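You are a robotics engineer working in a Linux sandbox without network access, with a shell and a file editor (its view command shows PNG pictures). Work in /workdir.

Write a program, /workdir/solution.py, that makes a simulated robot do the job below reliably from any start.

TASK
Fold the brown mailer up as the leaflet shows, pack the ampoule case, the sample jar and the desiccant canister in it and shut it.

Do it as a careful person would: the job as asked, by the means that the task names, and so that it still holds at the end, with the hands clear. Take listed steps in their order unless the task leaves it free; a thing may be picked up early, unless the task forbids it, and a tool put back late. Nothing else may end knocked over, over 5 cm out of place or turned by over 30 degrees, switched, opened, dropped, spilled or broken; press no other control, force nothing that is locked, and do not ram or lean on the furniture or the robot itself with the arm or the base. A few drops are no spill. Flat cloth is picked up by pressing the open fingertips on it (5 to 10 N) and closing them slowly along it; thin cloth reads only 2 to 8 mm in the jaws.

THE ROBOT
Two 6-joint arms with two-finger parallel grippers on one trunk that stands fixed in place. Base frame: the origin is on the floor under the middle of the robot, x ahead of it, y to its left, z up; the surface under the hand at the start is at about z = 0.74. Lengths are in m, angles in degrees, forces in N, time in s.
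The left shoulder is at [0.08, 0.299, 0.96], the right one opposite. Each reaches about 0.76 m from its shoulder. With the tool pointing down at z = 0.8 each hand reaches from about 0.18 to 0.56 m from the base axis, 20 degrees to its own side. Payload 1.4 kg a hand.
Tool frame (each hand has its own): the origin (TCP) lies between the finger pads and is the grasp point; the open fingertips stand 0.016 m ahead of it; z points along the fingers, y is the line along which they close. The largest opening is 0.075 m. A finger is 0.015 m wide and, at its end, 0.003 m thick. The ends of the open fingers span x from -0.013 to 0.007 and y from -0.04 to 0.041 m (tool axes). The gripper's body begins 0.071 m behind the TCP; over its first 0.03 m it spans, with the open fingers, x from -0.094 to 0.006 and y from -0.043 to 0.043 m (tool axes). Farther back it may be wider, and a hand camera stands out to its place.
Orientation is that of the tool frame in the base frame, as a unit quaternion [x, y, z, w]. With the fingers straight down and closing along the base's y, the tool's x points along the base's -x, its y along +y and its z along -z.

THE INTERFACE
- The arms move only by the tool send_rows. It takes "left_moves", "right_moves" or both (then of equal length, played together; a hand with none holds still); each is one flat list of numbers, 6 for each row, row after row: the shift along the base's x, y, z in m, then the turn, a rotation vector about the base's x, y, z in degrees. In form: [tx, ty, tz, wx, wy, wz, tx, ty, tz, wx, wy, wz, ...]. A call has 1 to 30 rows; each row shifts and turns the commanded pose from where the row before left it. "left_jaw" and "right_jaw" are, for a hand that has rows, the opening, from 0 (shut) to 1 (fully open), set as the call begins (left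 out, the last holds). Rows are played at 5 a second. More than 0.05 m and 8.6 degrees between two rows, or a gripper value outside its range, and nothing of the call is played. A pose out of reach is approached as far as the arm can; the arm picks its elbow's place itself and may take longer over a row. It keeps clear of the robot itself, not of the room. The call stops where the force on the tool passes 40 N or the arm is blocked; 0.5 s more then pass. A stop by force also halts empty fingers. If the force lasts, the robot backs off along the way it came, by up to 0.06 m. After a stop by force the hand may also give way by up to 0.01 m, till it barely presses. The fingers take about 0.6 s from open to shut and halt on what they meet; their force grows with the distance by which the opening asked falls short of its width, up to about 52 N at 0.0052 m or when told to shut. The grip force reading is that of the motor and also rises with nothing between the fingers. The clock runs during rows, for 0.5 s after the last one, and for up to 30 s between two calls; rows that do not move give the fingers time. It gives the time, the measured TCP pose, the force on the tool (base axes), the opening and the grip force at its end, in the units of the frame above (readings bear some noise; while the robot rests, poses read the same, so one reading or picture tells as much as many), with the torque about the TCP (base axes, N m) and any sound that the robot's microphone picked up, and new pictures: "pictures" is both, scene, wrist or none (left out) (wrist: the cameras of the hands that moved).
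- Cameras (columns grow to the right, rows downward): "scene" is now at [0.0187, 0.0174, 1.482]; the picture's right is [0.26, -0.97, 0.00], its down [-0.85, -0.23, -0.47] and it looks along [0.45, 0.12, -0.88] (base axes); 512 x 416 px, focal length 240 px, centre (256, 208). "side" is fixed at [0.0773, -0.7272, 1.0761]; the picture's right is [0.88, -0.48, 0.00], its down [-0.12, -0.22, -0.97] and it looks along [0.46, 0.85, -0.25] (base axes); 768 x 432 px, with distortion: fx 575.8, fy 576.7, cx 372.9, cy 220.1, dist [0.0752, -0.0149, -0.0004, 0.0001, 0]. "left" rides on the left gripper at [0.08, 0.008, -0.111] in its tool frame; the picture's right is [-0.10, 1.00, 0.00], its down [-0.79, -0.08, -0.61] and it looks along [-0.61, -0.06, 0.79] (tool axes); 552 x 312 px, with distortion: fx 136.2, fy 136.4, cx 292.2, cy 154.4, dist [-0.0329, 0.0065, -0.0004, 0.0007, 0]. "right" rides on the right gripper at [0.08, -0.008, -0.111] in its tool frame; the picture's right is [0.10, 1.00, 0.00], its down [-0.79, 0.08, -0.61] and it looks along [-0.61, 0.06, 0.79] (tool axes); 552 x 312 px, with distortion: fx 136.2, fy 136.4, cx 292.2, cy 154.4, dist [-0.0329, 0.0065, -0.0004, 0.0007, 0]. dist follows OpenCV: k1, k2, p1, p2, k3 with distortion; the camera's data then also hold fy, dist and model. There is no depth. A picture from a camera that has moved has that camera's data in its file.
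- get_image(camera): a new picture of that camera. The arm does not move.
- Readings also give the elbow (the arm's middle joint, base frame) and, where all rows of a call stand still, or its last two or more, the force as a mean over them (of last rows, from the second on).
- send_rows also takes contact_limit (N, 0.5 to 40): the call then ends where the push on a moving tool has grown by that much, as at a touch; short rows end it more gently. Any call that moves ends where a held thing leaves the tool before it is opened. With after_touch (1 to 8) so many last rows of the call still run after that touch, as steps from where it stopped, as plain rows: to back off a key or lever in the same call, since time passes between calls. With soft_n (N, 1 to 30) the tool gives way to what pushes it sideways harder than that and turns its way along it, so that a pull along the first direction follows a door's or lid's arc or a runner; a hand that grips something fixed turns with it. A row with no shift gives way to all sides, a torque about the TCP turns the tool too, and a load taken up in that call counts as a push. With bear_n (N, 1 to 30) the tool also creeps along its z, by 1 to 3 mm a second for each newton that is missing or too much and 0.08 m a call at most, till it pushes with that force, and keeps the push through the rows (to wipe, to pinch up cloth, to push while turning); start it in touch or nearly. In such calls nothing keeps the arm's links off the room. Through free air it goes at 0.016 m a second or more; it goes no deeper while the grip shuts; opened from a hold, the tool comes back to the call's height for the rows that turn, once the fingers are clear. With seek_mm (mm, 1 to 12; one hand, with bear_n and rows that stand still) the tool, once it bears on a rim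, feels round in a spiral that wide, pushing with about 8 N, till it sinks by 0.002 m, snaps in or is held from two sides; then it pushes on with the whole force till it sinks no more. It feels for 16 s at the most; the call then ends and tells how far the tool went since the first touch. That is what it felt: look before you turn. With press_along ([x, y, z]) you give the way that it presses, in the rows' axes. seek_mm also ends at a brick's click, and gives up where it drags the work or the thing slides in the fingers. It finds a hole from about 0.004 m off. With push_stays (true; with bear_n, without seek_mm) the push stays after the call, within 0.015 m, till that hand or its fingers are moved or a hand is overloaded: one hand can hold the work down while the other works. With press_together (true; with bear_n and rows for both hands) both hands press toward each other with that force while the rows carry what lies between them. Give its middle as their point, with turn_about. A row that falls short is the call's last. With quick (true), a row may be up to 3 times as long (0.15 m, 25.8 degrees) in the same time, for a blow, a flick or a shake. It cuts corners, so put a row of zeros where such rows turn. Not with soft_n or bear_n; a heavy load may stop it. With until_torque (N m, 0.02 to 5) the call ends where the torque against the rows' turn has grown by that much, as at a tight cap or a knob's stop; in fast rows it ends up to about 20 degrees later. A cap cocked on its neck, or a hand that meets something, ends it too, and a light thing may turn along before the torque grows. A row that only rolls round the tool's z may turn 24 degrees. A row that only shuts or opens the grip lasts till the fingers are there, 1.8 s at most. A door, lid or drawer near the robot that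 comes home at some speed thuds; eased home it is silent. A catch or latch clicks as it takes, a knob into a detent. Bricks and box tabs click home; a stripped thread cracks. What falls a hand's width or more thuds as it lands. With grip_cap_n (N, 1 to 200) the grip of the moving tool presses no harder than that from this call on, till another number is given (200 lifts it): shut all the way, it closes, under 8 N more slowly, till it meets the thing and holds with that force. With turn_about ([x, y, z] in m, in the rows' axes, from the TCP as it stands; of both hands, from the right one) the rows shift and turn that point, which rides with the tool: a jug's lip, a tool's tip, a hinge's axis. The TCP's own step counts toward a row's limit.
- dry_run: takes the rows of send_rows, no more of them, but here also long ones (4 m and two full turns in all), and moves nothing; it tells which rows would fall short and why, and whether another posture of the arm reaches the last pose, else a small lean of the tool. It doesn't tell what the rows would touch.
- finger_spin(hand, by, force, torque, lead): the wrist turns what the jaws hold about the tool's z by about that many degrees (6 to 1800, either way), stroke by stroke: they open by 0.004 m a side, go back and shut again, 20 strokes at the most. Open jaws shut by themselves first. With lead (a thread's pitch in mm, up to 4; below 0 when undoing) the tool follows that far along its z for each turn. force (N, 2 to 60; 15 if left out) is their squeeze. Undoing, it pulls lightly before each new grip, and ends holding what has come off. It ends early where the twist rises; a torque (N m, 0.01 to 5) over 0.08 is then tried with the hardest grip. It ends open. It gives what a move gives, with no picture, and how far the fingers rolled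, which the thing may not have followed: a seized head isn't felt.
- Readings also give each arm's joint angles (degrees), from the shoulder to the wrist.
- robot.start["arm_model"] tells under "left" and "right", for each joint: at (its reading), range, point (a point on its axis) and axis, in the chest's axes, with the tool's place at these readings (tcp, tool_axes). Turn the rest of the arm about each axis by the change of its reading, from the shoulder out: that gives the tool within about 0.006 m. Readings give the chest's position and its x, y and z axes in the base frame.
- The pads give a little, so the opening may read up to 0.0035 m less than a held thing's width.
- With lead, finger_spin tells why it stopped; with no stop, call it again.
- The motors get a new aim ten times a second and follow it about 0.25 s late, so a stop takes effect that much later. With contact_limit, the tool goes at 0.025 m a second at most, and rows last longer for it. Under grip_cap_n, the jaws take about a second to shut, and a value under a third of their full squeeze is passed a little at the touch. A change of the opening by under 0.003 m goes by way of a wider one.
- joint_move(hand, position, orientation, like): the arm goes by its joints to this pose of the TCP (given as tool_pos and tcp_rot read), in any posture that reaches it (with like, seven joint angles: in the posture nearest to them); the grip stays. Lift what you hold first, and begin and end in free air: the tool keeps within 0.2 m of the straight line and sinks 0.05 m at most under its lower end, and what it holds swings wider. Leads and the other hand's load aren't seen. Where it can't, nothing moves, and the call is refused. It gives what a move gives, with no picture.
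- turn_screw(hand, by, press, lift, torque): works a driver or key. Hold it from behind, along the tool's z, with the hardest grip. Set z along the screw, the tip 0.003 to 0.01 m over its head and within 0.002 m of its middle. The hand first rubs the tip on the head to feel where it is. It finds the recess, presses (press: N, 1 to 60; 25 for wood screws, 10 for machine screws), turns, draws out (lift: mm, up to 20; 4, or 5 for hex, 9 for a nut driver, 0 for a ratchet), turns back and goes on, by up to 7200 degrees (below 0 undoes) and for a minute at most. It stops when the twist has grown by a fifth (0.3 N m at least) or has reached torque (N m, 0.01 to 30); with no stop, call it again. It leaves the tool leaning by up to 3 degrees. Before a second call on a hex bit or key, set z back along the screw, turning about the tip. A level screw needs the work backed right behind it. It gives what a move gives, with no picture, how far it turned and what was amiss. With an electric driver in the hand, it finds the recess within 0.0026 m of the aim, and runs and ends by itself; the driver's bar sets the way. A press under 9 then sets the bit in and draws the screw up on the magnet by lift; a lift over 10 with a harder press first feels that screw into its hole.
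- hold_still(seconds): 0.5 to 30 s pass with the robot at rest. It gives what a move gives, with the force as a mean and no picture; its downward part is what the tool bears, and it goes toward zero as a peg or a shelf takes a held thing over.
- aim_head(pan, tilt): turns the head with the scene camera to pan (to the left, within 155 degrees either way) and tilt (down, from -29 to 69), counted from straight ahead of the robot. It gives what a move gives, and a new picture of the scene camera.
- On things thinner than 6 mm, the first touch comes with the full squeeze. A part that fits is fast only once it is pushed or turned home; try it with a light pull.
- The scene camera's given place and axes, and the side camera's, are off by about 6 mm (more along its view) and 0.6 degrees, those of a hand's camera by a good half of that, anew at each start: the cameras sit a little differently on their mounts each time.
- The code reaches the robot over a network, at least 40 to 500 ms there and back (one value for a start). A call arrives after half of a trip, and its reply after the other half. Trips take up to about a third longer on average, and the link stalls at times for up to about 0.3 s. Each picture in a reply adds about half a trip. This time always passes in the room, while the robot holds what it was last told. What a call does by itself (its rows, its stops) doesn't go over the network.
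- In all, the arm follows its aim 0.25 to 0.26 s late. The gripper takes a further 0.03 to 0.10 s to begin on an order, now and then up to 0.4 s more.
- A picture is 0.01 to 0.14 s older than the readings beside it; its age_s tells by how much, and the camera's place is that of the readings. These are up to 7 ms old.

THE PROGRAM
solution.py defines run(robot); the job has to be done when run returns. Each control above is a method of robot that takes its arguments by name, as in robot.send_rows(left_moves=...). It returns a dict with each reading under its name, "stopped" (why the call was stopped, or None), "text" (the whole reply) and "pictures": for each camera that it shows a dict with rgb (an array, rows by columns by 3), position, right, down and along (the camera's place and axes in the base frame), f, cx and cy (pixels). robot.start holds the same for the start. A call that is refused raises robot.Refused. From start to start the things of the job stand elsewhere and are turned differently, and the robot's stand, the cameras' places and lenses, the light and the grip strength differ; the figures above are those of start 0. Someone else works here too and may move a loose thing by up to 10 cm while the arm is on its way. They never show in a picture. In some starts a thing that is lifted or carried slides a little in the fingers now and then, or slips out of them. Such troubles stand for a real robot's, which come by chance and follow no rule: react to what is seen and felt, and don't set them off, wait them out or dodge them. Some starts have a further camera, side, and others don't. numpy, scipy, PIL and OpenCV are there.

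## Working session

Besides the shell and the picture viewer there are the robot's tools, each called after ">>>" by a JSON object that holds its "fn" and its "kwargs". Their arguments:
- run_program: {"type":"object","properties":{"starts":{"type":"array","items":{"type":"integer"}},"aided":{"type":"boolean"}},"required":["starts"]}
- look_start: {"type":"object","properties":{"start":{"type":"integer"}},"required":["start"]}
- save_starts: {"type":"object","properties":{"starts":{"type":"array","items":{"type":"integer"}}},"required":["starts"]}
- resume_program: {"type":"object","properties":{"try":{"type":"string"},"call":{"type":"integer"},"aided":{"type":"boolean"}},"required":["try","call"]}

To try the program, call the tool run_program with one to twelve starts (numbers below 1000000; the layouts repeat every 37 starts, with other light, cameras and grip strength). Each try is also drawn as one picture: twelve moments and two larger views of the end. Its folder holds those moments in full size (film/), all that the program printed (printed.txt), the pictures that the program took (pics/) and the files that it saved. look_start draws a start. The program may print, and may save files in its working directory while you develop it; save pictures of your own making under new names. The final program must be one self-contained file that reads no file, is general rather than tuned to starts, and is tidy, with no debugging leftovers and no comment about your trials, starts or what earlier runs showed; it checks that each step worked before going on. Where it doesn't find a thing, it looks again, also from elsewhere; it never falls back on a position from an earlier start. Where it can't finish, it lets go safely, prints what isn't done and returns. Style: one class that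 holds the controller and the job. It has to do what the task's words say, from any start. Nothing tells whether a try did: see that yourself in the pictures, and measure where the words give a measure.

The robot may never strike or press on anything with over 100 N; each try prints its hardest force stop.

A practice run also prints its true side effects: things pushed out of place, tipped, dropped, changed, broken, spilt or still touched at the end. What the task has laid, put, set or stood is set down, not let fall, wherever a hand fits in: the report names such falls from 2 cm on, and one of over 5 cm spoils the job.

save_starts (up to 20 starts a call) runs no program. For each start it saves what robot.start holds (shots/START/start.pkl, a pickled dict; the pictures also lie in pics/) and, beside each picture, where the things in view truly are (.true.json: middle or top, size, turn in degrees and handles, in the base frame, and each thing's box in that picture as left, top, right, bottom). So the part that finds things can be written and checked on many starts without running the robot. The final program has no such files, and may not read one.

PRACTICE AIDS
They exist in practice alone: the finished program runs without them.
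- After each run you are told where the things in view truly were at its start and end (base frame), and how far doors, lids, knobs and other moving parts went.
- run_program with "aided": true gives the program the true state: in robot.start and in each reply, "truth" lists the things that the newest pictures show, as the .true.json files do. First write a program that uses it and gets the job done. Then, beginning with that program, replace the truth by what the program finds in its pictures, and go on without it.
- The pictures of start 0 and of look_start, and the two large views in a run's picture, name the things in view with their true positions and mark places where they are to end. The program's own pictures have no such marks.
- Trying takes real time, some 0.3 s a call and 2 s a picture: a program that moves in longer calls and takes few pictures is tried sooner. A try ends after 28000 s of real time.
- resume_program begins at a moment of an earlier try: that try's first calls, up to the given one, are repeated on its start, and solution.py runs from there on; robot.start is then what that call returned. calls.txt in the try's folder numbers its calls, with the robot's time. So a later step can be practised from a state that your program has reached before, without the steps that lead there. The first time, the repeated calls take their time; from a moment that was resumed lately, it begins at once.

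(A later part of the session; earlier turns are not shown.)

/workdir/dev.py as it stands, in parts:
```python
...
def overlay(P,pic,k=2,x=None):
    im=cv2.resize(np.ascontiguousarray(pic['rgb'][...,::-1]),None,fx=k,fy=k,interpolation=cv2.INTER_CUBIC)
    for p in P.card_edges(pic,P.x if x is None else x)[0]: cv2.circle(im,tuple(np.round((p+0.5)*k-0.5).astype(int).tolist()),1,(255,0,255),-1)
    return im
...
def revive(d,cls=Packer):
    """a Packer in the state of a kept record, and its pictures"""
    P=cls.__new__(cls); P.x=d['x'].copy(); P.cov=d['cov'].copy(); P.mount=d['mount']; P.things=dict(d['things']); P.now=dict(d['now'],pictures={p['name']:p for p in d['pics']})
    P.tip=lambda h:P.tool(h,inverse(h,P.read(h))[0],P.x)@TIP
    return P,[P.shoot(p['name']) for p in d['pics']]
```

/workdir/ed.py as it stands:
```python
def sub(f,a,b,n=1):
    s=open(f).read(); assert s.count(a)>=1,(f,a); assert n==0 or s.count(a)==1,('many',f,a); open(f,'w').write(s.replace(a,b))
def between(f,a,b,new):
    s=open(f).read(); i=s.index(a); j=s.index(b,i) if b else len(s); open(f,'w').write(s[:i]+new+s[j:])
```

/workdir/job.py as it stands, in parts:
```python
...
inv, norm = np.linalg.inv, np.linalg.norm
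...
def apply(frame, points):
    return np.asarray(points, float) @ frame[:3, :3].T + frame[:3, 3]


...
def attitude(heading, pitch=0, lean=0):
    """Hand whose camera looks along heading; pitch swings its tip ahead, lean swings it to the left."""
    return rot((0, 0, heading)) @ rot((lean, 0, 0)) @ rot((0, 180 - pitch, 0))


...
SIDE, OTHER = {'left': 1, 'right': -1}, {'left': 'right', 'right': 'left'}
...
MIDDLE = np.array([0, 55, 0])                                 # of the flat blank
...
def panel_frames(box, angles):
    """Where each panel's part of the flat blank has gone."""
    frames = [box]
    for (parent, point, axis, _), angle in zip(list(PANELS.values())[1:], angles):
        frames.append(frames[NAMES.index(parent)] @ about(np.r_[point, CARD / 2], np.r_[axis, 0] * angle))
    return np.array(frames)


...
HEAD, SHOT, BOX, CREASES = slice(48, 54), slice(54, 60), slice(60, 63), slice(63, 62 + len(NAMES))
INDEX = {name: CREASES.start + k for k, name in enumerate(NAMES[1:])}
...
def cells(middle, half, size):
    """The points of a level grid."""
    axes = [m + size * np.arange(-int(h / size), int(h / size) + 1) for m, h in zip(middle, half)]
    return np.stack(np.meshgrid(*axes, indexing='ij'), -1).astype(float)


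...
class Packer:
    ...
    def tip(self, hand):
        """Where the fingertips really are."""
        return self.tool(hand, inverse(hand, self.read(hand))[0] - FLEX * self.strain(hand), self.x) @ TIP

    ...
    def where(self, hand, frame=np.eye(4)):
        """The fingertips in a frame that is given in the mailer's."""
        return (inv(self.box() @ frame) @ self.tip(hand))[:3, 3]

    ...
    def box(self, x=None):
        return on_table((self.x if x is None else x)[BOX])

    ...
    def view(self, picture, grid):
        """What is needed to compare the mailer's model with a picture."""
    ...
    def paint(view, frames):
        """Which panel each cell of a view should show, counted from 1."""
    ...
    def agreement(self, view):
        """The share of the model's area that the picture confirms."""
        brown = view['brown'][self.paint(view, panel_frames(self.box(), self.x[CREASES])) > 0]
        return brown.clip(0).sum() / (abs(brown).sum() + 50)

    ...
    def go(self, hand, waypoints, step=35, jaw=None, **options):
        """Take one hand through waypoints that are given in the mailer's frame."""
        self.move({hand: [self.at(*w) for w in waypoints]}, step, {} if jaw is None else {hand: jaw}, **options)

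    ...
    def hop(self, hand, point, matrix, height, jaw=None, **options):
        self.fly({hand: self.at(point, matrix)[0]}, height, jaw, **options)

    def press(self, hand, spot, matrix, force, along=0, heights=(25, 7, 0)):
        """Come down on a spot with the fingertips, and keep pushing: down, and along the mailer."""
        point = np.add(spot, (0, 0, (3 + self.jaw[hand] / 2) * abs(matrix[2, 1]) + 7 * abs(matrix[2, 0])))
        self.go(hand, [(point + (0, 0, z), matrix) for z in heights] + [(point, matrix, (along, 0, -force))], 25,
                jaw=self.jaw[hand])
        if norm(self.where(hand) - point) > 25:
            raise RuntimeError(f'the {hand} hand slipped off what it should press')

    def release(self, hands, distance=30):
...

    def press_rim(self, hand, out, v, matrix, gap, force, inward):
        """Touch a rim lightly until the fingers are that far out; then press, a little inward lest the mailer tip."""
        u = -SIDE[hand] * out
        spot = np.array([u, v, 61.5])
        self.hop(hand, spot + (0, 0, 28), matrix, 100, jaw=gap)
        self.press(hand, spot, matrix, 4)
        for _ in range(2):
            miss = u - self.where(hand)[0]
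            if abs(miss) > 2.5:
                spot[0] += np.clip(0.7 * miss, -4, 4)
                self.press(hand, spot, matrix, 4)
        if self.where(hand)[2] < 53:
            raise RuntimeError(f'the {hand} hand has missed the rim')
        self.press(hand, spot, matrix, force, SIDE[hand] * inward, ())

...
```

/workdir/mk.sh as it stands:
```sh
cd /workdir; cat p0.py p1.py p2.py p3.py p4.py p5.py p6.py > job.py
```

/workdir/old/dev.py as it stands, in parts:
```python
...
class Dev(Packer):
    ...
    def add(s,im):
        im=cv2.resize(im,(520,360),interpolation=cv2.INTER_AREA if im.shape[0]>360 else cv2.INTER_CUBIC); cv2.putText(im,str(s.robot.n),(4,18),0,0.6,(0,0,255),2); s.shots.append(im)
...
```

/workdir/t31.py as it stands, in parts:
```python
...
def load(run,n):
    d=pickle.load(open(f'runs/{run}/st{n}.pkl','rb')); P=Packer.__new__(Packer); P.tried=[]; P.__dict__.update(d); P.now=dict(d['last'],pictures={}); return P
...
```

```bash
cd /workdir; sed -n 318,345p runs/091_start198/out.txt | cut -c1-220; cat l.sh; cat exp.py; grep -h "press_rim/press" runs/091_start*/out.txt | cut -c1-120 | head -90
```

```text
== stage 7 call 320 t=710
-- creasing the wings call 320 t=710 cpu=24
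322 crease_wings L -103,101,100 e3,-2,-2 F-1,-1,0 g44 R 105,100,103 e-1,-2,1 F0,0,0 g44 
323 crease_wings L -100,92,111 e2,-2,0 F0,0,-1 g2 R 102,93,112 e0,-1,1 F0,1,-2 g2 Lwin=25 Rwin=23 M=444,58,-92/0 cas=441,16,12,-2/0 jar=464,91,16,18/0 can=426,65,12,108/0
324 crease_wings/pinch grip 2.1/59N 2.2/59N 
325 crease_wings L -94,88,116 e2,0,0 F-1,-1,1 g2 R 72,84,120 e-2,-1,1 F1,0,2 g2 Lwin=52 lid=-46 Rwin=107 M=446,60,-93/0 cas=442,18,12,-4/0 jar=466,93,16,17/0 can=428,68,12,107/0
326 crease_wings L -72,82,118 e3,-4,-1 F-1,2,-2 g2 R 98,85,116 e2,-4,-1 F-2,3,-2 g2 Lwin=111 lid=-48 Rwin=49 M=441,58,-93/0 cas=437,16,12,-3/0 jar=461,91,16,17/0 can=423,66,12,107/0
327 crease_wings L -95,84,116 e-1,-4,-1 F1,1,-1 g2 R 93,85,119 e-1,-3,1 F-1,2,-2 g2 Lwin=56 lid=-47 Rwin=54 M=443,59,-92/0 cas=439,16,12,-3/0 jar=463,92,16,18/0 can=424,66,12,107/0
328 crease_wings/pinch grip 2.3/59N 2.2/59N 
329 crease_wings grip 30.0/0N 29.9/0N jar=463,92,15,18/0 can=424,66,11,107/0
330 crease_wings L -120,63,145 e0,0,3 F1,1,-1 g30 R 120,61,141 e1,-2,-1 F0,1,-1 g30 
331 SEE 432,56,-92 err -11,-3,0 Lwin=56(56) Rwin=59(54) lid=-43 s l r 0.5s 
-- the left wing call 331 t=739 cpu=24
333 press_rim/press R 105,-26,46 e12,-16,-19 F0,0,1 g6 
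!! Setback with the left wing: the right hand slipped off what it should press
334 let_go L -166,-4,135 e1,0,3 F0,1,-2 g30 
335 let_go grip 30.0/0N 
337 let_go R 107,-31,43 e2,-4,-2 F0,0,0 g6 
338 let_go grip 22.1/0N 
340 SEE 434,56,-92 err -9,-3,0 Lwin=56(56) Rwin=58(54) lid=-44 s l r 0.5s 
-- the left wing call 340 t=755 cpu=25
342 press_rim/press R 106,-26,45 e13,-16,-19 F0,0,2 g4 
!! Setback with the left wing: the right hand slipped off what it should press
343 let_go L -173,-6,133 e-1,0,1 F0,0,0 g30 
344 let_go grip 30.0/0N 
346 let_go R 109,-30,41 e3,-4,-4 F1,0,2 g4 
347 let_go grip 19.9/0N 
349 SEE 433,56,-92 err -10,-3,0 Lwin=57(56) Rwin=57(54) lid=-42 s l r 0.4s 
W=${W:-150} sh lg.sh "$@" | sed 's/ jar=[^ ]*//; s/ can=[^ ]*//; s/ cas=[^ ]*//'
from dev import *
class Exp(Dev): only=None
class W(Dev): only=[3]
RESUME=[('runs/088_start%d/st%d.pkl'%a,W) for a in ((185,75),(153,66),(189,88),(171,82),(160,64))]
302 press_rim/press R 97,-16,59 e4,-6,-6 F0,1,-3 g4 
303 press_rim/press R 94,-14,60 e4,-4,-5 F-1,0,-3 g4 
304 press_rim/press R 94,-15,59 e4,-5,-6 F-3,0,-26 g5 Rbe=91
318 press_rim/press L -94,-14,60 e-2,-4,-5 F0,0,-3 g6 M=428,59,-92/0 can=404,68,11,83/0
319 press_rim/press L -91,-15,56 e2,-5,-9 F1,-1,-23 g6 Linn=89 Lrim=91
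333 press_rim/press L -94,-15,60 e-2,-5,-5 F0,0,-2 g6 
334 press_rim/press L -92,-17,55 e0,-7,-10 F1,-1,-23 g6 
326 press_rim/press R 96,-15,58 e3,-5,-7 F0,0,-2 g5 back=90
327 press_rim/press R 96,-14,58 e6,-4,-7 F0,0,-2 g5 cas=442,11,12,0/0
328 press_rim/press R 91,-14,60 e4,-4,-5 F0,0,-2 g4 
329 press_rim/press R 92,-15,57 e4,-5,-8 F-2,-1,-25 g4 Rbe=91 Rinn=94 Rrim=85
343 press_rim/press L -96,-14,60 e-3,-4,-5 F0,0,-3 g6 Linn=97
344 press_rim/press L -91,-13,62 e0,-3,-3 F0,0,-3 g6 
345 press_rim/press L -91,-15,55 e-1,-5,-10 F2,-2,-24 g7 Linn=86 Lrim=94 Rrim=87
359 press_rim/press L -96,-16,60 e-3,-6,-5 F0,0,-3 g6 
360 press_rim/press L -92,-14,61 e-2,-4,-4 F0,-1,-2 g6 
361 press_rim/press L -91,-16,56 e-1,-6,-8 F2,-1,-23 g6 
404 press_rim/press L -96,-16,59 e-3,-6,-6 F0,0,-2 g6 M=452,44,-85/0 cas=459,3,12,5/0
405 press_rim/press L -92,-13,61 e-2,-3,-4 F0,0,-2 g6 Lrim=92 lid=86 tuck=92 M=453,44,-85/0 cas=460,3,12,5/0
406 press_rim/press L -91,-15,56 e-1,-5,-9 F2,-1,-24 g5 Lbe=90
320 press_rim/press R 95,-13,59 e2,-3,-5 F0,0,-3 g5 
321 press_rim/press R 92,-17,55 e-1,-7,-10 F-1,-1,-25 g5 
335 press_rim/press L -97,-13,60 e-4,-3,-5 F1,0,-4 g5 
336 press_rim/press L -93,-12,60 e-4,-2,-4 F1,0,-4 g5 
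337 press_rim/press L -93,-13,57 e-3,-3,-8 F3,-1,-26 g6 
351 press_rim/press L -97,-14,60 e-4,-4,-5 F1,0,-4 g6 
352 press_rim/press L -92,-11,61 e-3,-1,-4 F0,0,-3 g6 
353 press_rim/press L -92,-12,56 e-2,-2,-9 F3,-1,-25 g6 Linn=87 Lrim=94 cas=451,13,12,178/0
304 press_rim/press R 104,-21,49 e11,-11,-16 F-1,1,-1 g4 
305 press_rim/press R 94,-13,59 e5,-3,-6 F-1,0,-4 g4 
306 press_rim/press R 93,-15,56 e4,-5,-9 F-2,-1,-26 g5 Rbe=91
320 press_rim/press L -93,-12,60 e-1,-2,-4 F0,0,-3 g4 
321 press_rim/press L -92,-14,58 e1,-4,-7 F2,0,-25 g5 
335 press_rim/press L -95,-11,61 e-2,-1,-4 F1,0,-4 g4 
336 press_rim/press L -91,-14,58 e1,-4,-7 F2,-1,-26 g4 Linn=95 Lrim=85
329 press_rim/press R 96,-14,60 e4,-4,-5 F0,0,-3 g4 
330 press_rim/press R 91,-11,61 e2,-1,-4 F0,0,-3 g4 
331 press_rim/press R 91,-13,58 e1,-3,-7 F-2,-1,-25 g5 Rbe=91 Rinn=97 Rrim=83 can=425,68,11,24/0
353 press_rim/press L -95,-12,61 e-2,-2,-4 F0,0,-3 g5 
354 press_rim/press L -92,-15,58 e0,-5,-7 F2,-1,-25 g6 Lbe=91
368 press_rim/press L -94,-12,61 e-2,-2,-4 F0,0,-3 g5 
369 press_rim/press L -92,-15,58 e1,-5,-7 F2,-1,-24 g6 Linn=87 Lrim=94
333 press_rim/press R 96,-16,58 e4,-6,-6 F0,0,-3 g4 
334 press_rim/press R 91,-14,60 e2,-4,-5 F1,0,-2 g4 Rrim=82
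335 press_rim/press R 90,-16,58 e1,-6,-7 F-1,-1,-25 g4 
349 press_rim/press L -95,-13,60 e-2,-3,-5 F0,0,-3 g6 
350 press_rim/press L -91,-15,56 e1,-5,-8 F1,-1,-23 g6 Linn=90 Lrim=90
364 press_rim/press L -95,-13,60 e-2,-3,-5 F0,0,-3 g6 
365 press_rim/press L -92,-16,56 e0,-6,-9 F2,-1,-24 g6 
339 press_rim/press R 97,-15,59 e4,-5,-5 F0,0,-3 g6 
340 press_rim/press R 89,-10,63 e0,0,-2 F0,0,-4 g6 
341 press_rim/press R 95,-12,60 e4,-2,-4 F0,0,-3 g6 
342 press_rim/press R 92,-17,57 e0,-7,-8 F-1,-1,-24 g6 Rbe=91 Rinn=97 Rrim=82
356 press_rim/press L -97,-14,60 e-4,-4,-5 F1,1,-4 g6 
357 press_rim/press L -90,-13,61 e-1,-3,-4 F0,0,-3 g6 M=436,59,-94/0
358 press_rim/press L -90,-15,59 e0,-5,-5 F3,0,-26 g6 
372 press_rim/press L -97,-13,60 e-4,-3,-5 F1,1,-4 g6 
373 press_rim/press L -91,-13,61 e-1,-3,-4 F0,0,-3 g6 
374 press_rim/press L -90,-15,59 e0,-5,-5 F3,0,-25 g6 M=437,57,-94/0 can=419,67,11,-72/0
280 press_rim/press L -88,-2,63 e2,-2,0 F0,1,-5 Linn=98 Lrim=81
281 press_rim/press L -85,-2,63 e5,-2,0 F0,0,-23 Lrim=82
333 press_rim/press R 105,-26,46 e12,-16,-19 F0,0,1 g6 
342 press_rim/press R 106,-26,45 e13,-16,-19 F0,0,2 g4 
351 press_rim/press R 105,-24,46 e13,-14,-19 F0,0,1 g4 
360 press_rim/press R 106,-24,48 e13,-14,-17 F0,0,0 g4 
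301 press_rim/press R 97,-15,58 e5,-5,-6 F0,0,-3 g4 
302 press_rim/press R 91,-14,60 e2,-4,-5 F0,0,-2 g4 Rrim=83
303 press_rim/press R 89,-16,57 e0,-6,-8 F-1,-1,-24 g4 
317 press_rim/press L -97,-20,60 e-4,-10,-5 F0,0,-3 g6 
318 press_rim/press L -92,-19,61 e-3,-9,-4 F0,0,-3 g5 
319 press_rim/press L -90,-21,58 e0,-11,-6 F2,-1,-25 g5 
333 press_rim/press L -101,-21,59 e-9,-11,-6 F2,1,-4 g6 jar=452,101,15,-48/0
334 press_rim/press L -95,-22,60 e-6,-12,-5 F1,0,-3 g6 
335 press_rim/press L -93,-24,56 e-4,-14,-9 F3,-1,-25 g6 Lbe=91 Lfe=91 Linn=97 Lrim=82
335 press_rim/press R 97,-14,59 e4,-4,-6 F0,0,-3 g4 
336 press_rim/press R 92,-12,60 e3,-2,-4 F0,-1,-2 g4 cas=443,2,12,-180/0
337 press_rim/press R 91,-14,59 e2,-4,-6 F-2,-1,-25 g5 Rbe=91
351 press_rim/press L -96,-17,62 e-3,-7,-3 F1,1,-4 g6 
352 press_rim/press L -92,-15,62 e-1,-5,-3 F0,0,-3 g6 can=424,53,11,50/0
353 press_rim/press L -91,-17,57 e-1,-7,-8 F2,-1,-24 g6 Linn=86 Lrim=94
367 press_rim/press L -96,-17,61 e-4,-7,-4 F1,1,-3 g6 
368 press_rim/press L -90,-15,64 e-1,-5,-1 F0,0,-3 g6 
369 press_rim/press L -90,-17,59 e-1,-7,-6 F2,-1,-24 g6 
344 press_rim/press R 94,-13,59 e1,-3,-6 F1,0,-3 g4 
345 press_rim/press R 92,-16,54 e-1,-6,-11 F0,-1,-23 g5 
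359 press_rim/press L -95,-17,61 e-3,-7,-4 F1,1,-3 g5 can=397,92,11,74/0
360 press_rim/press L -91,-14,62 e0,-4,-3 F0,0,-3 g5 
361 press_rim/press L -90,-15,59 e0,-5,-6 F2,-1,-24 g4 
383 press_rim/press L -96,-16,61 e-3,-6,-4 F1,1,-4 g5 jar=443,96,15,-93/0
384 press_rim/press L -90,-16,62 e0,-6,-3 F0,1,-3 g5 cas=427,25,12,-180/0
```

```bash
cd /workdir; python - <<'E'
from ed import *
sub('p4.py','''    def press(self, hand, spot, matrix, force, along=0, heights=(25, 7, 0)):
        """Come down on a spot with the fingertips, and keep pushing: down, and along the mailer."""
        point = np.add(spot, (0, 0, (3 + self.jaw[hand] / 2) * abs(matrix[2, 1]) + 7 * abs(matrix[2, 0])))
        self.go(hand, [(point + (0, 0, z), matrix) for z in heights] + [(point, matrix, (along, 0, -force))], 25,
                jaw=self.jaw[hand])
        if norm(self.where(hand) - point) > 25:
            raise RuntimeError(f'the {hand} hand slipped off what it should press')
''','''    def touch(self, hand, spot, matrix, force, along=0, heights=(25, 7, 0)):
        """Come down on a spot and keep pushing: down, and along the mailer; gives how far off the tips end."""
        point = np.add(spot, (0, 0, (3 + self.jaw[hand] / 2) * abs(matrix[2, 1]) + 7 * abs(matrix[2, 0])))
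        self.go(hand, [(point + (0, 0, z), matrix) for z in heights] + [(point, matrix, (along, 0, -force))], 25,
                jaw=self.jaw[hand])
        return norm(self.where(hand) - point)

    def press(self, hand, *how):
        if self.touch(hand, *how) > 25:
            raise RuntimeError(f'the {hand} hand slipped off what it should press')
''')
sub('p6.py','''    def press_rim(self, hand, out, v, matrix, gap, force, inward):
        """Touch a rim lightly until the fingers are that far out; then press, a little inward lest the mailer tip."""
        u = -SIDE[hand] * out
        spot = np.array([u, v, 61.5])
        self.hop(hand, spot + (0, 0, 28), matrix, 100, jaw=gap)
        self.press(hand, spot, matrix, 4)
        for _ in range(2):
            miss = u - self.where(hand)[0]
            if abs(miss) > 2.5:
                spot[0] += np.clip(0.7 * miss, -4, 4)
                self.press(hand, spot, matrix, 4)
''','''    def press_rim(self, hand, out, v, matrix, gap, force, inward):
        """Touch a rim lightly until the fingers are that far out; then press, a little inward lest the mailer tip."""
        u = -SIDE[hand] * out
        spot = np.array([u + 7 * matrix[0, 2], v, 61.5])      # leaning fingers land short of their aim
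        self.hop(hand, spot + (0, 0, 28), matrix, 100, jaw=gap)
        self.touch(hand, spot, matrix, 4)
        for _ in range(3):
            miss = u - self.where(hand)[0]
            if abs(miss) > 2.5:
                spot[0] += np.clip(0.7 * miss, -4, 4)
                self.touch(hand, spot, matrix, 4)
''')
E
grep -n "self.press(" p?.py; grep -n "def attitude" -A8 p0.py; python -c "
import job,numpy as np
print(job.attitude(90,10,24)[:,2], job.attitude(90,10,-24)[:,2], job.attitude(135,12)[:,2], job.attitude(45,12)[:,2])"; grep -n "press" dev.py
```

```text
p5.py:311:        self.press(hand, (u, v, top), matrix, 5)
p5.py:312:        self.press(hand, (goal, v, top), matrix, 5, 2 * np.sign(goal - u), ())
p6.py:38:        self.press('left', (LINE, holding_spot, CARD), leaning(holding_lean), force)
p6.py:81:        self.press('right', (LINE, 16, CARD), leaning(45), 18)
p6.py:335:        self.press(hand, spot, matrix, force, SIDE[hand] * inward, ())
83:def attitude(heading, pitch=0, lean=0):
84-    """Hand whose camera looks along heading; pitch swings its tip ahead, lean swings it to the left."""
85-    return rot((0, 0, heading)) @ rot((lean, 0, 0)) @ rot((0, 180 - pitch, 0))
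86-
87-
88-def project(picture, points):
89-    """Pixels of points given in the camera's frame."""
90-    depth = np.maximum(points[..., 2], 1e-3)
91-    a, b = points[..., 0] / depth, points[..., 1] / depth
[-0.4005574   0.17364818 -0.89966665] [ 0.4005574   0.17364818 -0.89966665] [-0.14701577  0.14701577 -0.9781476 ] [ 0.14701577  0.14701577 -0.9781476 ]
4:np.set_printoptions(precision=1,suppress=True,linewidth=220)
25:SKIP=('go','follow','attempt','both','hop','fly','move','<lambda>','press','bear_down','lean_in','release','bend','park','stand_by','look','grip','pinch','send','wait','<listcomp>','<genexpr>','shoot','until')
29:        if f.f_code.co_name in('press','release','bend','park','stand_by','fly','pinch'): via=f.f_code.co_name
```

```bash
cd /workdir; cat p1.py; grep -B6 -A8 "not seen as expected" runs/091_start197/out.txt | cut -c1-200
```

```text
# ---------------------------------------------------------------- the things to pack
# Length, width, the height at which it is looked for, and its place in the mailer.

THINGS = {'ampoule case': (70, 30, 16, (40, 0)), 'desiccant canister': (30, 30, 11, (-10, -20)),
          'sample jar': (37, 37, 21, (-37, 16))}
LIKELY, SURE = 0.55, 0.75                                     # scores of a match
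PITCH, PITCHES = 12, (12, 0, 25, 35, 43, 49, -12, -25)        # of the hand that packs, and of one that sets aside


def holding(pitch):
    """The fingertips that hold a thing, in the frame of the spot on which it stands."""
    return pose((pitch / 6 - 4, 0, 4 + 7 * abs(sind(pitch))), attitude(0, pitch))


def standing(tip):
    """The place of the thing that these fingertips hold."""
    return np.r_[apply(tip, (-4, 0, -8))[:2], atand(-tip[1, 0], -tip[0, 0])]


def hovering(tip):
    """From where the hand's camera sees the spot of these fingertips past the fingers."""
    return tip @ pose((-24, 0, -64))


# ---------------------------------------------------------------- what is estimated
# Per arm: joint offsets, base, tool and camera mount; the head camera; one picture's own error; the mailer.

ARM = {'left': slice(0, 24), 'right': slice(24, 48)}
HEAD, SHOT, BOX, CREASES = slice(48, 54), slice(54, 60), slice(60, 63), slice(63, 62 + len(NAMES))
INDEX = {name: CREASES.start + k for k, name in enumerate(NAMES[1:])}
ARM_MEAN = [0, 0.5, 0.8, 0, 0, 0] + [0, 0, 0, 0, -0.9, 0] + [0, 0, -2, 0, 0, 0] + [0] * 6
ARM_SPREAD = ([0.4, 0.5, 0.5, 2, 1.6, 1.6] + [10, 3, 3, 0.4, 0.4, 0.4] + [1, 1, 1, 0.3, 0.3, 1]
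              + [2.5, 2.5, 5, 0.25, 0.25, 0.25])
SHOT_SPREAD = [0.7] * 3 + [0.2] * 3
CAMERAS = ('scene',) + HANDS
# Postures in which the arms get to know themselves: aside, height, heading, pitch, lean and gap.
POSTURES = ((130, 130, 0, 10, 10, 75), (110, 65, 0, 0, 42, 40), (170, 70, 60, 20, 0, 20))
# Places from which the hands look for a thing that the head does not see: x, y and heading.
OUTLOOKS = ((330, 170, 100), (330, 200, 0), (400, 280, 10), (330, 150, -40))
# The part of the bench that is mapped: its middle, half its size, and the size of a cell.
BENCH = ((480, 0), (360, 680), 4)


def cells(middle, half, size):
    """The points of a level grid."""
    axes = [m + size * np.arange(-int(h / size), int(h / size) + 1) for m, h in zip(middle, half)]
    return np.stack(np.meshgrid(*axes, indexing='ij'), -1).astype(float)


def patch(u0, u1, v0, v1):
    """Points all over a level rectangle."""
    return np.array([(u, v, 0) for u in np.linspace(u0, u1, 9) for v in np.linspace(v0, v1, 9)])


def signed_distance(taken):
    """How far each cell of the bench lies outside the taken ones."""
    return BENCH[2] * (cv2.distanceTransform(1 - taken, cv2.DIST_L2, 5) - cv2.distanceTransform(taken, cv2.DIST_L2, 5))


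def brownness(tone):
    """1 for card, -1 for what is not, 0 for what is hidden, too dark to tell or may lie on card."""
    red, yellow, light = np.moveaxis(tone, -1, 0)
    card = np.minimum(ramp(red, 0.12, 0.3), ramp(yellow, -0.04, 0.12))
    lit = np.maximum(ramp(light, -1.0, -0.6), ramp(card, 0.7, 1) * ramp(light, -1.6, -1.3))
    return np.nan_to_num((2 * card - 1) * lit * (1 - ramp(yellow, 0.55, 0.7)))


class Packer:
    def __init__(self, robot):
        self.robot, self.now = robot, robot.start
        self.x = np.r_[ARM_MEAN, ARM_MEAN, np.zeros(CREASES.stop - 48)]
        self.cov = np.diag(np.r_[ARM_SPREAD, ARM_SPREAD, [5] * 3, [0.5] * 3, SHOT_SPREAD, 8, 8, 2,
                                 [0.3] * len(INDEX)] ** 2)
        self.mount = {h: inv(self.read(h)) @ self.stated(self.now['pictures'][h]) for h in HANDS}
        self.sent, self.aim, self.angles, self.slack = {}, {}, {}, {}
        self.jaw = {hand: 75 for hand in HANDS}
        self.adrift = set()                                   # hands whose last command the robot changed
        self.clicks, self.locked = 0, set()                   # tabs heard on the side in work; sides locked
        self.creased = set()                                  # panels that were worked on to the end
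        self.things, self.put = {}, {}                        # where the things are, and where they were set down
        self.tried = []                                       # grasps that did not get the thing
        self.room = self.footing = self.spare = None          # charts of the bench
        self.across = self.straight = self.roomy = None       # the places at which the mailer is worked on
        for hand in HANDS:
            self.restart(hand)

    # ------------------------------------------------------------ readings and estimates

    def read(self, hand):
        return pose(1000 * np.array(self.now[hand + '_tool_pos']),
                    Rotation.from_quat(self.now[hand + '_tcp_rot']).as_matrix())

    def gap(self, hand):
        return 1000 * self.now[hand + '_finger_gap']

    @staticmethod
    def stated(picture):
        axes = np.array([picture[k] for k in ('right', 'down', 'along')]).T
        return pose(1000 * np.array(picture['position']), Rotation.from_matrix(axes).as_matrix())

    def arm_errors(self, hand, x):
        e, base = x[ARM[hand]], np.array([60, 300 * SIDE[hand], 920])
        return e[:6], pose(e[6:9]) @ about(base, e[9:12]), nudge(e[12:18]), nudge(e[18:])

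    def tool(self, hand, angles, x):
        offsets, base, tool, _ = self.arm_errors(hand, x)
        return base @ forward(hand, angles + offsets)[0] @ tool

    def tip(self, hand):
        """Where the fingertips really are."""
        return self.tool(hand, inverse(hand, self.read(hand))[0] - FLEX * self.strain(hand), self.x) @ TIP

    def strain(self, hand):
        """How far a load holds each joint back from its command."""
        return inverse(hand, self.sent[hand])[0] - self.slack[hand] - inverse(hand, self.read(hand))[0]

    @staticmethod
    def levers(hand, angles):
        tool, points, axes = forward(hand, angles)
        return np.cross(axes, (tool @ TIP)[:3, 3] - points)

    def effort(self, hand):
        """The force with which the fingertips push, in the mailer's frame."""
        levers = self.levers(hand, inverse(hand, self.read(hand))[0]) / (STIFFNESS * FRICTION)[:, None]
        return np.linalg.lstsq(levers, self.strain(hand) / FRICTION, rcond=None)[0] @ self.box()[:3, :3]

    def where(self, hand, frame=np.eye(4)):
        """The fingertips in a frame that is given in the mailer's."""
        return (inv(self.box() @ frame) @ self.tip(hand))[:3, 3]

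    def motor_angles(self, hand, tip):
        offsets, base, tool, _ = self.arm_errors(hand, self.x)
        angles, reach = inverse(hand, inv(base) @ tip @ inv(tool @ TIP))
        return angles - offsets, reach

    def spheres(self, hand, tip, gap=0):
        return arm_spheres(hand, inverse(hand, tip @ inv(TIP))[0], gap)

    def box(self, x=None):
        return on_table((self.x if x is None else x)[BOX])

    def crease(self, name):
        return self.x[INDEX[name]]

    def card(self):
        """Small spheres along the edges of the panels that stand up."""
        frames = panel_frames(self.box(), self.x[CREASES])[EDGES[:, 0].astype(int)]
        points = np.einsum('nij,nj->ni', frames[:, :3, :2], EDGES[:, 1:3]) + frames[:, :3, 3]
        return np.c_[points, np.full(len(points), CARD)][points[:, 2] > TABLE + 10]

    def assume(self, part, mean, spread):
        """Forget what was known of a part of the estimate and start it anew."""
        if isinstance(part, str):
            part = slice(INDEX[part], INDEX[part] + 1)
        self.x[part] = mean
        self.cov[part, :] = self.cov[:, part] = 0
        self.cov[part, part] = np.diag(np.broadcast_to(np.square(spread), self.x[part].shape))

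    def assume_at(self, box):
        self.assume(BOX, (box[0, 3], box[1, 3], atand(box[1, 0], box[0, 0])), (5, 5, 3))

    # ------------------------------------------------------------ pictures

    def shoot(self, camera):
        """A picture, its colours relative to the bench's, and the readings that go with it."""
        if camera not in self.now['pictures']:
            self.now['pictures'].update(self.robot.get_image(camera=camera)['pictures'])
        picture = self.now['pictures'][camera]
        rgb = cv2.GaussianBlur(picture['rgb'].astype(np.float32), (5, 5), 0.6)
        red, green, blue = np.moveaxis(np.log(rgb + 4), -1, 0)
        tone = np.dstack([red - green, green - blue, green])
        lit = tone[(tone[..., 2] > 4.1) & (tone[..., 1] > -0.1)]
        tone -= np.median(lit[lit[:, 0] < np.percentile(lit[:, 0], 5) + 0.07], 0)
        return dict(picture, name=camera, tone=tone, brown=rgb[..., 0] - rgb[..., 1], light=rgb.mean(2),
                    angles=inverse(camera, self.read(camera))[0] if camera in HANDS else None,
                    robot=np.vstack([self.spheres(h, self.tip(h), self.gap(h)) for h in HANDS]))

    def camera(self, picture, x=None):
        x, name = self.x if x is None else x, picture['name']
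        if name not in HANDS:
            return self.stated(picture) @ nudge(x[HEAD]) @ nudge(x[SHOT])
        return (self.tool(name, picture['angles'], x) @ TIP @ nudge(x[SHOT]) @ inv(TIP)
                @ self.mount[name] @ nudge(x[ARM[name]][18:]))

    def from_above(self, picture, grid, height=0):
        """The picture's colours on a level grid; nan where the robot is in the way."""
        camera = self.camera(picture)
        eye, points = camera[:3, 3], np.dstack([grid, np.full(grid.shape[:2], TABLE + height)])
        local = apply(inv(camera), points)
        pixels = np.where(local[..., 2:] > 0.3 * norm(local, axis=2)[..., None], project(picture, local), -9)
        tone = cv2.remap(picture['tone'], pixels.astype(np.float32), None, cv2.INTER_LINEAR, borderValue=[np.nan] * 3)
        rays = points[::3, ::3] - eye
        centres, radii = picture['robot'][:, :3] - eye, picture['robot'][:, 3] + 12 * (picture['name'] == 'scene')
        around_eye = norm(centres, axis=1) < 45
        limits = np.sqrt((centres[~around_eye] ** 2).sum(1) - radii[~around_eye] ** 2)
        hidden = ((rays / norm(rays, axis=2)[..., None]) @ centres[~around_eye].T > limits).any(2)
        for level in (PLATE_MIDDLE[2] + PLATE_HALF[2], PLATE_MIDDLE[2] - PLATE_HALF[2]):
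            crossing = eye + rays * ((level - eye[2]) / rays[..., 2:])
            hidden |= (abs(crossing - PLATE_MIDDLE) < PLATE_HALF + 5).all(2)
        tone[cv2.resize(hidden.astype(np.float32), grid.shape[1::-1]) > 0.3] = np.nan
        return tone

    # ------------------------------------------------------------ finding the mailer by its area

    def view(self, picture, grid):
        """What is needed to compare the mailer's model with a picture."""
        tone = self.from_above(picture, grid)
        brown = brownness(tone)
        weight = ramp(brown, 0.3, 0.9)
        shade = np.nan_to_num(tone[..., 2])
        return dict(eye=self.camera(picture)[:3, 3], grid=grid, brown=brown, weight=weight,
                    shade=weight * (shade - np.average(shade, weights=weight + 1e-9)))

    @staticmethod
    def paint(view, frames):
        """Which panel each cell of a view should show, counted from 1."""
        eye, grid = view['eye'], view['grid']
        labels = np.zeros(grid.shape[:2], np.uint8)
        corners = np.einsum('nij,nj->ni', frames[CORNER_PANEL, :3], CORNERS)
        flat = eye[:2] + (corners - eye)[:, :2] * ((eye[2] - TABLE) / np.maximum(eye[2] - corners[:, 2:], 15))
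        flat = np.round((flat - grid[0, 0])[:, ::-1] * 16 / (grid[1, 0, 0] - grid[0, 0, 0])).astype(np.int32)
        middles = np.array([np.bincount(CORNER_PANEL, c) for c in corners.T]).T / np.bincount(CORNER_PANEL)[:, None]
        for k in np.argsort(middles[:, 2] - 0.2 * norm((middles - eye)[:, :2], axis=1)):
            cv2.fillPoly(labels, [flat[CORNER_PANEL == k]], int(k) + 1, shift=4)
        return labels

    def match(self, views, x):
        """How well the model covers just the card, with each panel evenly shaded."""
        frames, score = panel_frames(self.box(x), x[CREASES]), 0
        for view in views:
            labels = self.paint(view, frames)
            inside = labels > 0
            count, shade = (np.bincount(labels[inside], view[key][inside], 1) for key in ('weight', 'shade'))
            score += view['brown'][inside].sum() + 6 * (shade ** 2 / (count + 20)).sum()
        return score

    def agreement(self, view):
        """The share of the model's area that the picture confirms."""
        brown = view['brown'][self.paint(view, panel_frames(self.box(), self.x[CREASES])) > 0]
        return brown.clip(0).sum() / (abs(brown).sum() + 50)

    def scan(self, views, ranges):
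        """Improve the estimate one number at a time, each within its range; gives the score and the estimate."""
        x = self.x.copy()
        for i, (low, high) in ranges.items():
            x[i] = x[i] if low - 3 < x[i] < high + 3 else (low + high) / 2
        for share in (1, 1, 0.25):
            for i, (low, high) in ranges.items():
                span = share * (high - low)
                values = np.linspace(max(low, x[i] - span), min(high, x[i] + span), int(np.clip(span / 7, 6, 16)))
                values = np.r_[x[i], values]
                scores = [self.match(views, np.r_[x[:i], value, x[i + 1:]]) for value in values]
                x[i] = values[np.argmax(scores)]
        return max(scores), x

    def search(self, picture):
        """Look for the mailer, in the shape that it is believed to have, all over the bench."""
        view = self.view(picture, cells((420, 60), (560, 640), 5))
        x, best, turn = self.x.copy(), (-np.inf, None), 60 if self.locked else 180
        for yaw in self.x[BOX][2] + np.arange(-turn, turn, 5):
            x[BOX] = 420, 60, yaw
            shape = self.paint(view, panel_frames(self.box(x), x[CREASES]))[56:-56, 72:-72] > 0
            scores = cv2.matchTemplate(view['brown'].astype(np.float32), shape.astype(np.float32), cv2.TM_CCORR)
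            i, j = np.unravel_index(scores.argmax(), scores.shape)
            best = max(best, (scores[i, j], (420 + 5 * (i - 56), 60 + 5 * (j - 72), wrap(yaw))))
        self.x[BOX] = best[1]

    def inspect(self, *guesses, cameras=CAMERAS, spread=4):
        """Find the mailer anew, in the best of some guesses at its shape; each gives the ranges of some creases."""
        pictures = [self.shoot(camera) for camera in cameras]
        for last in (False, True):
            grid = cells(apply(self.box(), MIDDLE)[:2], (300, 300), 2.5)
            views = [self.view(picture, grid) for picture in pictures]
            near = {i: (self.x[i] - d, self.x[i] + d) for i, d in zip(np.r_[BOX], (14, 14, 7))}
            found = [self.scan(views, {**near, **{INDEX[name]: guess[name] for name in guess}})
                     for guess in guesses or [{}]]
            self.x = max(found, key=lambda option: option[0])[1]
            at_limit = any(min(self.x[i] - low, high - self.x[i]) < 0.5 for i, (low, high) in near.items())
            if self.agreement(views[0]) > 0.85 and (last or not at_limit):
                self.assume(BOX, self.x[BOX], (spread, spread, 1.5))
                for name in set().union(*guesses):
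                    self.assume(name, self.crease(name), 3)
                if sum(map(self.fit_card, pictures)):
                    return
            if not last:
                self.search(pictures[0])
        raise RuntimeError('the mailer is not seen as expected')
grep: runs/091_start197/out.txt: No such file or directory
```

```bash
cd /workdir; sed -i "s/'<lambda>','press',/'<lambda>','press','touch',/; s/in('press','release'/in('press','touch','release'/" dev.py; sh mk.sh; ls -d runs/091*; grep -H -B5 -A10 "not seen as expected" runs/091_start*/out.txt | cut -c10-220 | sed 's/ jar=[^ ]*//; s/ can=[^ ]*//; s/ cas=[^ ]*//'; cat dev.py
```

```text
runs/091_start185
runs/091_start187
runs/091_start192
runs/091_start193
runs/091_start194
runs/091_start195
runs/091_start196
runs/091_start198
runs/091_start199
runs/091_start200
runs/091_start201
runs/091_start234
start201/out.txt-389 lower_lid R 59,-73,66 e1,-2,-4 F1,-1,-1 
start201/out.txt-390 lower_lid R 110,-2,182 e2,-3,-2 F0,0,0 lid=50
start201/out.txt-391 look_at_lid/stand_by R 170,-3,189 e0,-2,-1 F0,0,0 Lrim=82
start201/out.txt-392 SEARCH 425,65,-91
start201/out.txt-392 SEE 414,59,-85 err -14,-3,5 lid=50(50) tuck=-10(1) 0.5s 
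start201/out.txt:!! Setback with shutting the lid: the mailer is not seen as expected
start201/out.txt-393 let_go R 169,-11,189 e0,-2,-1 F0,0,0 
start201/out.txt-394 let_go grip 0.0/43N 
start201/out.txt-395 let_go/release R 170,-11,234 e1,-2,0 F0,0,0 M=428,61,-90/0
start201/out.txt-396 let_go L -87,4,67 e1,5,7 F1,0,-3 g5
start201/out.txt-397 let_go grip 20.8/0N Lwin=100 lid=49 M=428,59,-90/0
start201/out.txt-398 let_go/release L -88,-2,108 e0,-1,4 F1,1,-3 g21 Lwin=98 lid=42 M=426,57,-89/0
start201/out.txt-399 look_at_lid/stand_by L -179,15,191 e1,-1,1 F0,1,-2 g21 R 168,-16,187 e-2,-1,-3 F0,1,0 lid=41 M=426,57,-88/0
start201/out.txt-399 SEARCH 425,55,-89
start201/out.txt-399 SEE 421,54,-89 err -5,-3,-1 lid=42(41) tuck=1(1) s l r 0.7s 
start201/out.txt--- shutting the lid call 399 t=881 cpu=30

start234/out.txt-382 lower_lid R 60,-52,125 e2,-2,-4 F0,-1,-1 back=91 lid=60 tuck=0
start234/out.txt-383 lower_lid R 60,-72,66 e2,-1,-5 F1,-2,0 Lrim=81 tuck=1
start234/out.txt-384 lower_lid R 109,2,182 e1,1,-2 F-1,1,1 back=90 lid=51
start234/out.txt-386 SEARCH 450,-35,-90
start234/out.txt-386 SEE 436,-38,-83 err -10,3,7 lid=50(51) tuck=-2(1) 0.5s 
start234/out.txt:!! Setback with shutting the lid: the mailer is not seen as expected
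start234/out.txt-387 let_go R 167,-15,186 e0,-3,-3 F0,0,1 
start234/out.txt-388 let_go grip 0.0/37N 
start234/out.txt-390 let_go L -91,6,64 e2,4,8 F1,0,-3 g6 lid=50 M=446,-45,-90/0
start234/out.txt-391 let_go grip 21.4/0N 
start234/out.txt-392 let_go/release L -93,0,99 e-1,-2,-2 F0,0,0 g21 lid=45 M=445,-45,-89/0
start234/out.txt-393 look_at_lid/stand_by L -185,21,187 e-2,-1,-3 F0,0,1 g21 R 169,-20,187 e1,1,-3 F0,0,1 back=91 M=445,-46,-89/0
start234/out.txt-393 SEE 446,-39,-88 err 1,7,1 lid=45 tuck=2(1) s l r 0.5s 
start234/out.txt--- shutting the lid call 393 t=934 cpu=27
start234/out.txt-394 press_rim/fly L -89,-11,88 e3,-1,-1 F-1,0,1 g5 back=90 lid=44
start234/out.txt-395 press_rim/press L -91,-14,61 e2,-4,-4 F-1,0,-2 g5 
import os,sys,pickle,time,traceback,re,numpy as np,cv2
from job import *
import job
np.set_printoptions(precision=1,suppress=True,linewidth=220)
TN={'front wall':'front','back wall':'back','lid':'lid','tuck flap':'tuck'}
for h in HANDS: TN.update({h+' front ear':h+' front ear',h+' back ear':h+' back ear',h+' lid wing':h+' wing',h+' outer wall':h+' outer',h+' wall top':h+' rim',h+' inner wall':h+' inner'})
I=lambda v:','.join('%d'%round(a) for a in v)
def short(n): w=n.split(); return n if len(w)==1 else w[0][0].upper()+(''.join(a[0] for a in w[1:]) if len(w)>2 else w[1][:3])
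def truth_of(T):
    A={};B=None;C={}
    for t in T:
        if t['name']=='brown mailer': B=np.array([t['centre'][0]*1e3,t['centre'][1]*1e3,t['yaw'],t['tilt']])
        elif t['name'] in THINGS: C[t['name']]=np.r_[np.array(t['centre'])*1e3-(0,0,740),t['yaw'],t['tilt']]
        elif 'now' in t and t['name'][13:] in TN: A[TN[t['name'][13:]]]=t['now']
    for t in T:
        w=t['name'].split()[-2:]
        if w[-1]=='ear' and w[0] not in A and B is not None:
            a=np.array(t['axis'])*np.sign(t['axis'][2]+1e-9)
            if a[2]>.03: A[w[0]]=atand(a[2],(a@rot((0,0,B[2])))[1]*(1 if w[0]=='back' else -1))
    return B,A,C
def overlay(P,pic,k=2,x=None):
    im=cv2.resize(np.ascontiguousarray(pic['rgb'][...,::-1]),None,fx=k,fy=k,interpolation=cv2.INTER_CUBIC)
    for p in P.card_edges(pic,P.x if x is None else x)[0]: cv2.circle(im,tuple(np.round((p+0.5)*k-0.5).astype(int).tolist()),1,(255,0,255),-1)
    return im
SKIP=('go','follow','attempt','both','hop','fly','move','<lambda>','press','touch','bear_down','lean_in','release','bend','park','stand_by','look','grip','pinch','send','wait','<listcomp>','<genexpr>','shoot','until')
def caller():
    f=sys._getframe(2); via=''
    while f.f_code.co_name in SKIP:
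        if f.f_code.co_name in('press','touch','release','bend','park','stand_by','fly','pinch'): via=f.f_code.co_name
        f=f.f_back
    return f.f_code.co_name+('/'+via if via else '')
class Tap:
    def __init__(s,r,n=0): s.r=r; s.start=r.start; s.log=[]; s.n=n; s.Refused=getattr(r,'Refused',Exception); s.truth=r.start.get('truth',[])
    def __getattr__(s,name):
        def f(**k):
            r=getattr(s.r,name)(**k); s.n+=name!='dry_run'; s.log.append((s.n,name,k,{a:b for a,b in r.items() if a!='pictures'}))
            if r.get('truth'): s.truth=r['truth']
            return r
        return f
class Stop(Exception): pass
class Dev(Packer):
    only=None; stop=None
    def __init__(s,robot,state=None):
        if state: s.robot=Tap(robot); s.now=robot.start
        else: super().__init__(Tap(robot)); s.true={}; s.shown={}
        s.f=open('out.txt','w'); s.data=[]; s.cpu=time.process_time()
        if state:
            d=pickle.load(open(state,'rb')); s.robot.n=d.pop('n'); last=d.pop('last'); s.tried=[]; s.__dict__.update(d); s.shown={}; s.creased=s.creased if isinstance(s.creased,set) else set()
            for h in HANDS:
                new=s.read(h); s.now=last; old=s.read(h); s.now=robot.start
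                if norm((new-old)[:3,3])>2:
                    dq=inverse(h,new)[0]-inverse(h,old)[0]; s.sent[h]=forward(h,inverse(h,s.sent[h])[0]+dq)[0]; s.angles[h]=s.angles[h]+dq; s.aim[h]=(s.tip(h),s.aim[h][1]); s.say('RESYNC',h,I((new-old)[:3,3]))
        job.print=s.shout
    def shout(s,*a): s.say('!!',*a); print(*a)
    def state(s): return dict({k:v for k,v in s.__dict__.items() if k not in('robot','now','f','data','cpu')},n=s.robot.n,last={k:v for k,v in s.now.items() if k!='pictures'})
    def save(s): pickle.dump(s.state(),open('st%d.pkl'%s.robot.n,'wb'))
    def say(s,*a): print(*a,file=s.f,flush=True)
    def tr(s):
        B,A,C=truth_of(s.robot.truth); s.true.update(A)
        A={short(k):'%.0f'%(round(v)+0) for k,v in sorted(A.items())}
        if B is not None: A['M']='%d,%d,%d/%d'%tuple(B)
        for k,v in C.items(): A[k.split()[1][:3]]='%d,%d,%d,%d/%d'%tuple(v)
        out=' '.join(k+'='+v for k,v in A.items() if s.shown.get(k,'0')!=v); s.shown.update(A); return out
    def send(s,rows,jaws,**o):
        why=super().send(rows,jaws,**o)
        if why: s.say(s.robot.n,'STOP',caller(),why[:170])
        for l in s.now['text'].split('\n'):
            if any(w in l for w in('heard','short by','meet')): s.say(s.robot.n,'  ',l[:150])
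        return why
    def move(s,paths,*a,**o):
        w=caller(); B=inv(s.box())
        try: super().move(paths,*a,**o)
        finally:
            free=w.split('/')[-1] in('park','stand_by','fly','release'); t=s.tr()
            e={h:(B@s.tip(h)-B@paths[h][-1][0])[:3,3] for h in paths}
            if not free or t or max(map(norm,e.values()))>8:
                s.say(s.robot.n,w,*['%s %s e%s F%s%s'%(h[0].upper(),I((B@s.tip(h))[:3,3]),I(e[h]),I(s.effort(h)),' g%.0f'%s.gap(h) if s.gap(h)>.5 else '') for h in paths],t)
    def grip(s,hands,gap,*a,**o):
        w=caller()
        try: super().grip(hands,gap,*a,**o)
        finally: s.say(s.robot.n,w,'grip',*['%.1f/%.0fN'%(s.gap(h),s.now[h+'_finger_force']) for h in hands],s.tr())
    def keep(s,kind,pics,**k):
        B,A,C=truth_of(s.robot.truth); s.true.update(A)
        s.data.append(dict(kind=kind,n=s.robot.n,pics=[{a:b for a,b in p.items() if a not in('tone','brown','light')} for p in pics],x=s.x.copy(),cov=s.cov.copy(),mount=s.mount,B=B,true=dict(s.true),fresh=set(A),C=C,things=dict(s.things),now={a:b for a,b in s.now.items() if a!='pictures'},**k))
    def inspect(s,*guesses,cameras=CAMERAS,spread=4):
        doubts=list(dict.fromkeys(k for g in guesses for k in g))
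        s.keep('inspect',[s.shoot(c) for c in cameras],doubts=doubts,guesses=guesses,spread=spread); s.fits=[]; t=time.process_time()
        try: super().inspect(*guesses,cameras=cameras,spread=spread)
        finally:
            B,A,C=truth_of(s.robot.truth)
            s.say(s.robot.n,'SEE',I(s.x[BOX]),'' if B is None else 'err '+I(np.r_[s.x[BOX][:2]-B[:2],wrap(s.x[BOX][2]-B[2])]),*['%s=%.0f%s'%(short(k),s.crease(k),'(%.0f)'%A[k] if k in A else '') for k in doubts],*s.fits,'%.1fs'%(time.process_time()-t),s.tr()); s.fits=None
    def fit_card(s,p):
        if s.__dict__.get('fits') is None: s.keep('fit',[p])
        ok=super().fit_card(p); t=p['name'][0]+'!'*(not ok)
        if s.__dict__.get('fits') is None: s.say(s.robot.n,'fit',t,I(s.x[BOX]))
        else: s.fits.append(t)
        return ok
    def search(s,*a,**k): super().search(*a,**k); s.say(s.robot.n,'SEARCH',I(s.x[BOX]))
    def spot(s,*a): r=super().spot(*a); s.scores.append('%s%.2f'%(a[0]['name'][0],r[0])); return r
    def find(s,name,pictures,near=None,to_beat=LIKELY):
        s.keep('find',pictures,name=name,near=near); s.scores=[]; r=super().find(name,pictures,near,to_beat); ok=r>to_beat; C=truth_of(s.robot.truth)[2]
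        s.say(s.robot.n,'find',name.split()[1],*s.scores,*([I(s.things[name])] if ok else ['NOT']),*(['err',I(np.r_[s.things[name][:2]-C[name][:2],(s.things[name][2]-C[name][3]+90)%180-90 if 'case' in name else []])] if ok and name in C else [])); return r
    def settle(s,hands):
        a=s.adrift&set(hands); super().settle(hands)
        if a: s.say(s.robot.n,'settle',*[h[0]+' '+I((s.read(h)-s.sent[h])[:3,3]) for h in a],s.now['stopped'] or '')
    def choose_places(s): super().choose_places(); s.say('PLACES',s.across,s.straight)
    def until(s,what,done,step,check,*a,**k):
        def go():
            s.save(); s.say('--',what,'call',s.robot.n,'t=%.0f cpu=%.0f'%(s.now['time'],time.process_time()-s.cpu))
            if s.stop and s.stop in what: raise Stop
            step()
        super().until(what,done,go,check,*a,**k)
    def stages(s):
        def wrapped(i,f):
            def g(): s.save(); s.say('== stage',i,'call',s.robot.n,'t=%.0f'%s.now['time']); f()
            return g
        return [(n,wrapped(i,f)) for i,(n,f) in enumerate(super().stages()) if s.only is None or i in s.only]
    def done(s):
        s.save(); s.say('END call',s.robot.n,'t=%.0f cpu=%.0f'%(s.now['time'],time.process_time()-s.cpu),s.tr()); s.f.close()
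        pickle.dump(s.robot.log,open('log.pkl','wb')); pickle.dump(s.data,open('data.pkl','wb'))
def revive(d,cls=Packer):
    """a Packer in the state of a kept record, and its pictures"""
    P=cls.__new__(cls); P.x=d['x'].copy(); P.cov=d['cov'].copy(); P.mount=d['mount']; P.things=dict(d['things']); P.now=dict(d['now'],pictures={p['name']:p for p in d['pics']})
    P.tip=lambda h:P.tool(h,inverse(h,P.read(h))[0],P.x)@TIP
    return P,[P.shoot(p['name']) for p in d['pics']]
```

```bash
cd /workdir; cat > t_ag.py <<'E'
import sys,pickle,numpy as np,cv2
from dev import *
rows=[]
for a in sys.argv[1:]:
    run,st,n=a.split(':'); D=pickle.load(open('runs/%s_start%s/data.pkl'%(run,st),'rb'))
    d=[d for d in D if d['kind']=='inspect' and d['n']==int(n)][0]
    P,pics=revive(d); P.locked={'left','right'}
    for k in ('lid','tuck'): P.x[INDEX[k]]=d['true'][k]
    grid = cells(apply(P.box(), MIDDLE)[:2], (300, 300), 2.5)
    ims=[]
    for p in pics:
        v=P.view(p,grid); lab=P.paint(v,panel_frames(P.box(),P.x[CREASES]))
        im=np.dstack([(v['brown']+1)*127]*3).astype(np.uint8)
        im=cv2.resize(im,None,fx=1.7,fy=1.7,interpolation=cv2.INTER_NEAREST); lab=cv2.resize(lab,None,fx=1.7,fy=1.7,interpolation=cv2.INTER_NEAREST)
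        im[cv2.morphologyEx(lab,cv2.MORPH_GRADIENT,np.ones((2,2)))>0]=(255,0,255)
        ims.append(im[::-1,::-1]); print(a,p['name'],round(P.agreement(v),2))
    sc=cv2.resize(overlay(P,pics[0],2),(505,ims[0].shape[0]))
    rows.append(np.hstack([sc]+ims))
cv2.imwrite('v.png',np.vstack(rows))
E
python t_ag.py 091:201:392 091:234:386
```

```text
091:201:392 scene 0.92
091:201:392 left 0.8
091:201:392 right 0.95
091:234:386 scene 0.93
091:234:386 left 0.79
091:234:386 right 0.98
```

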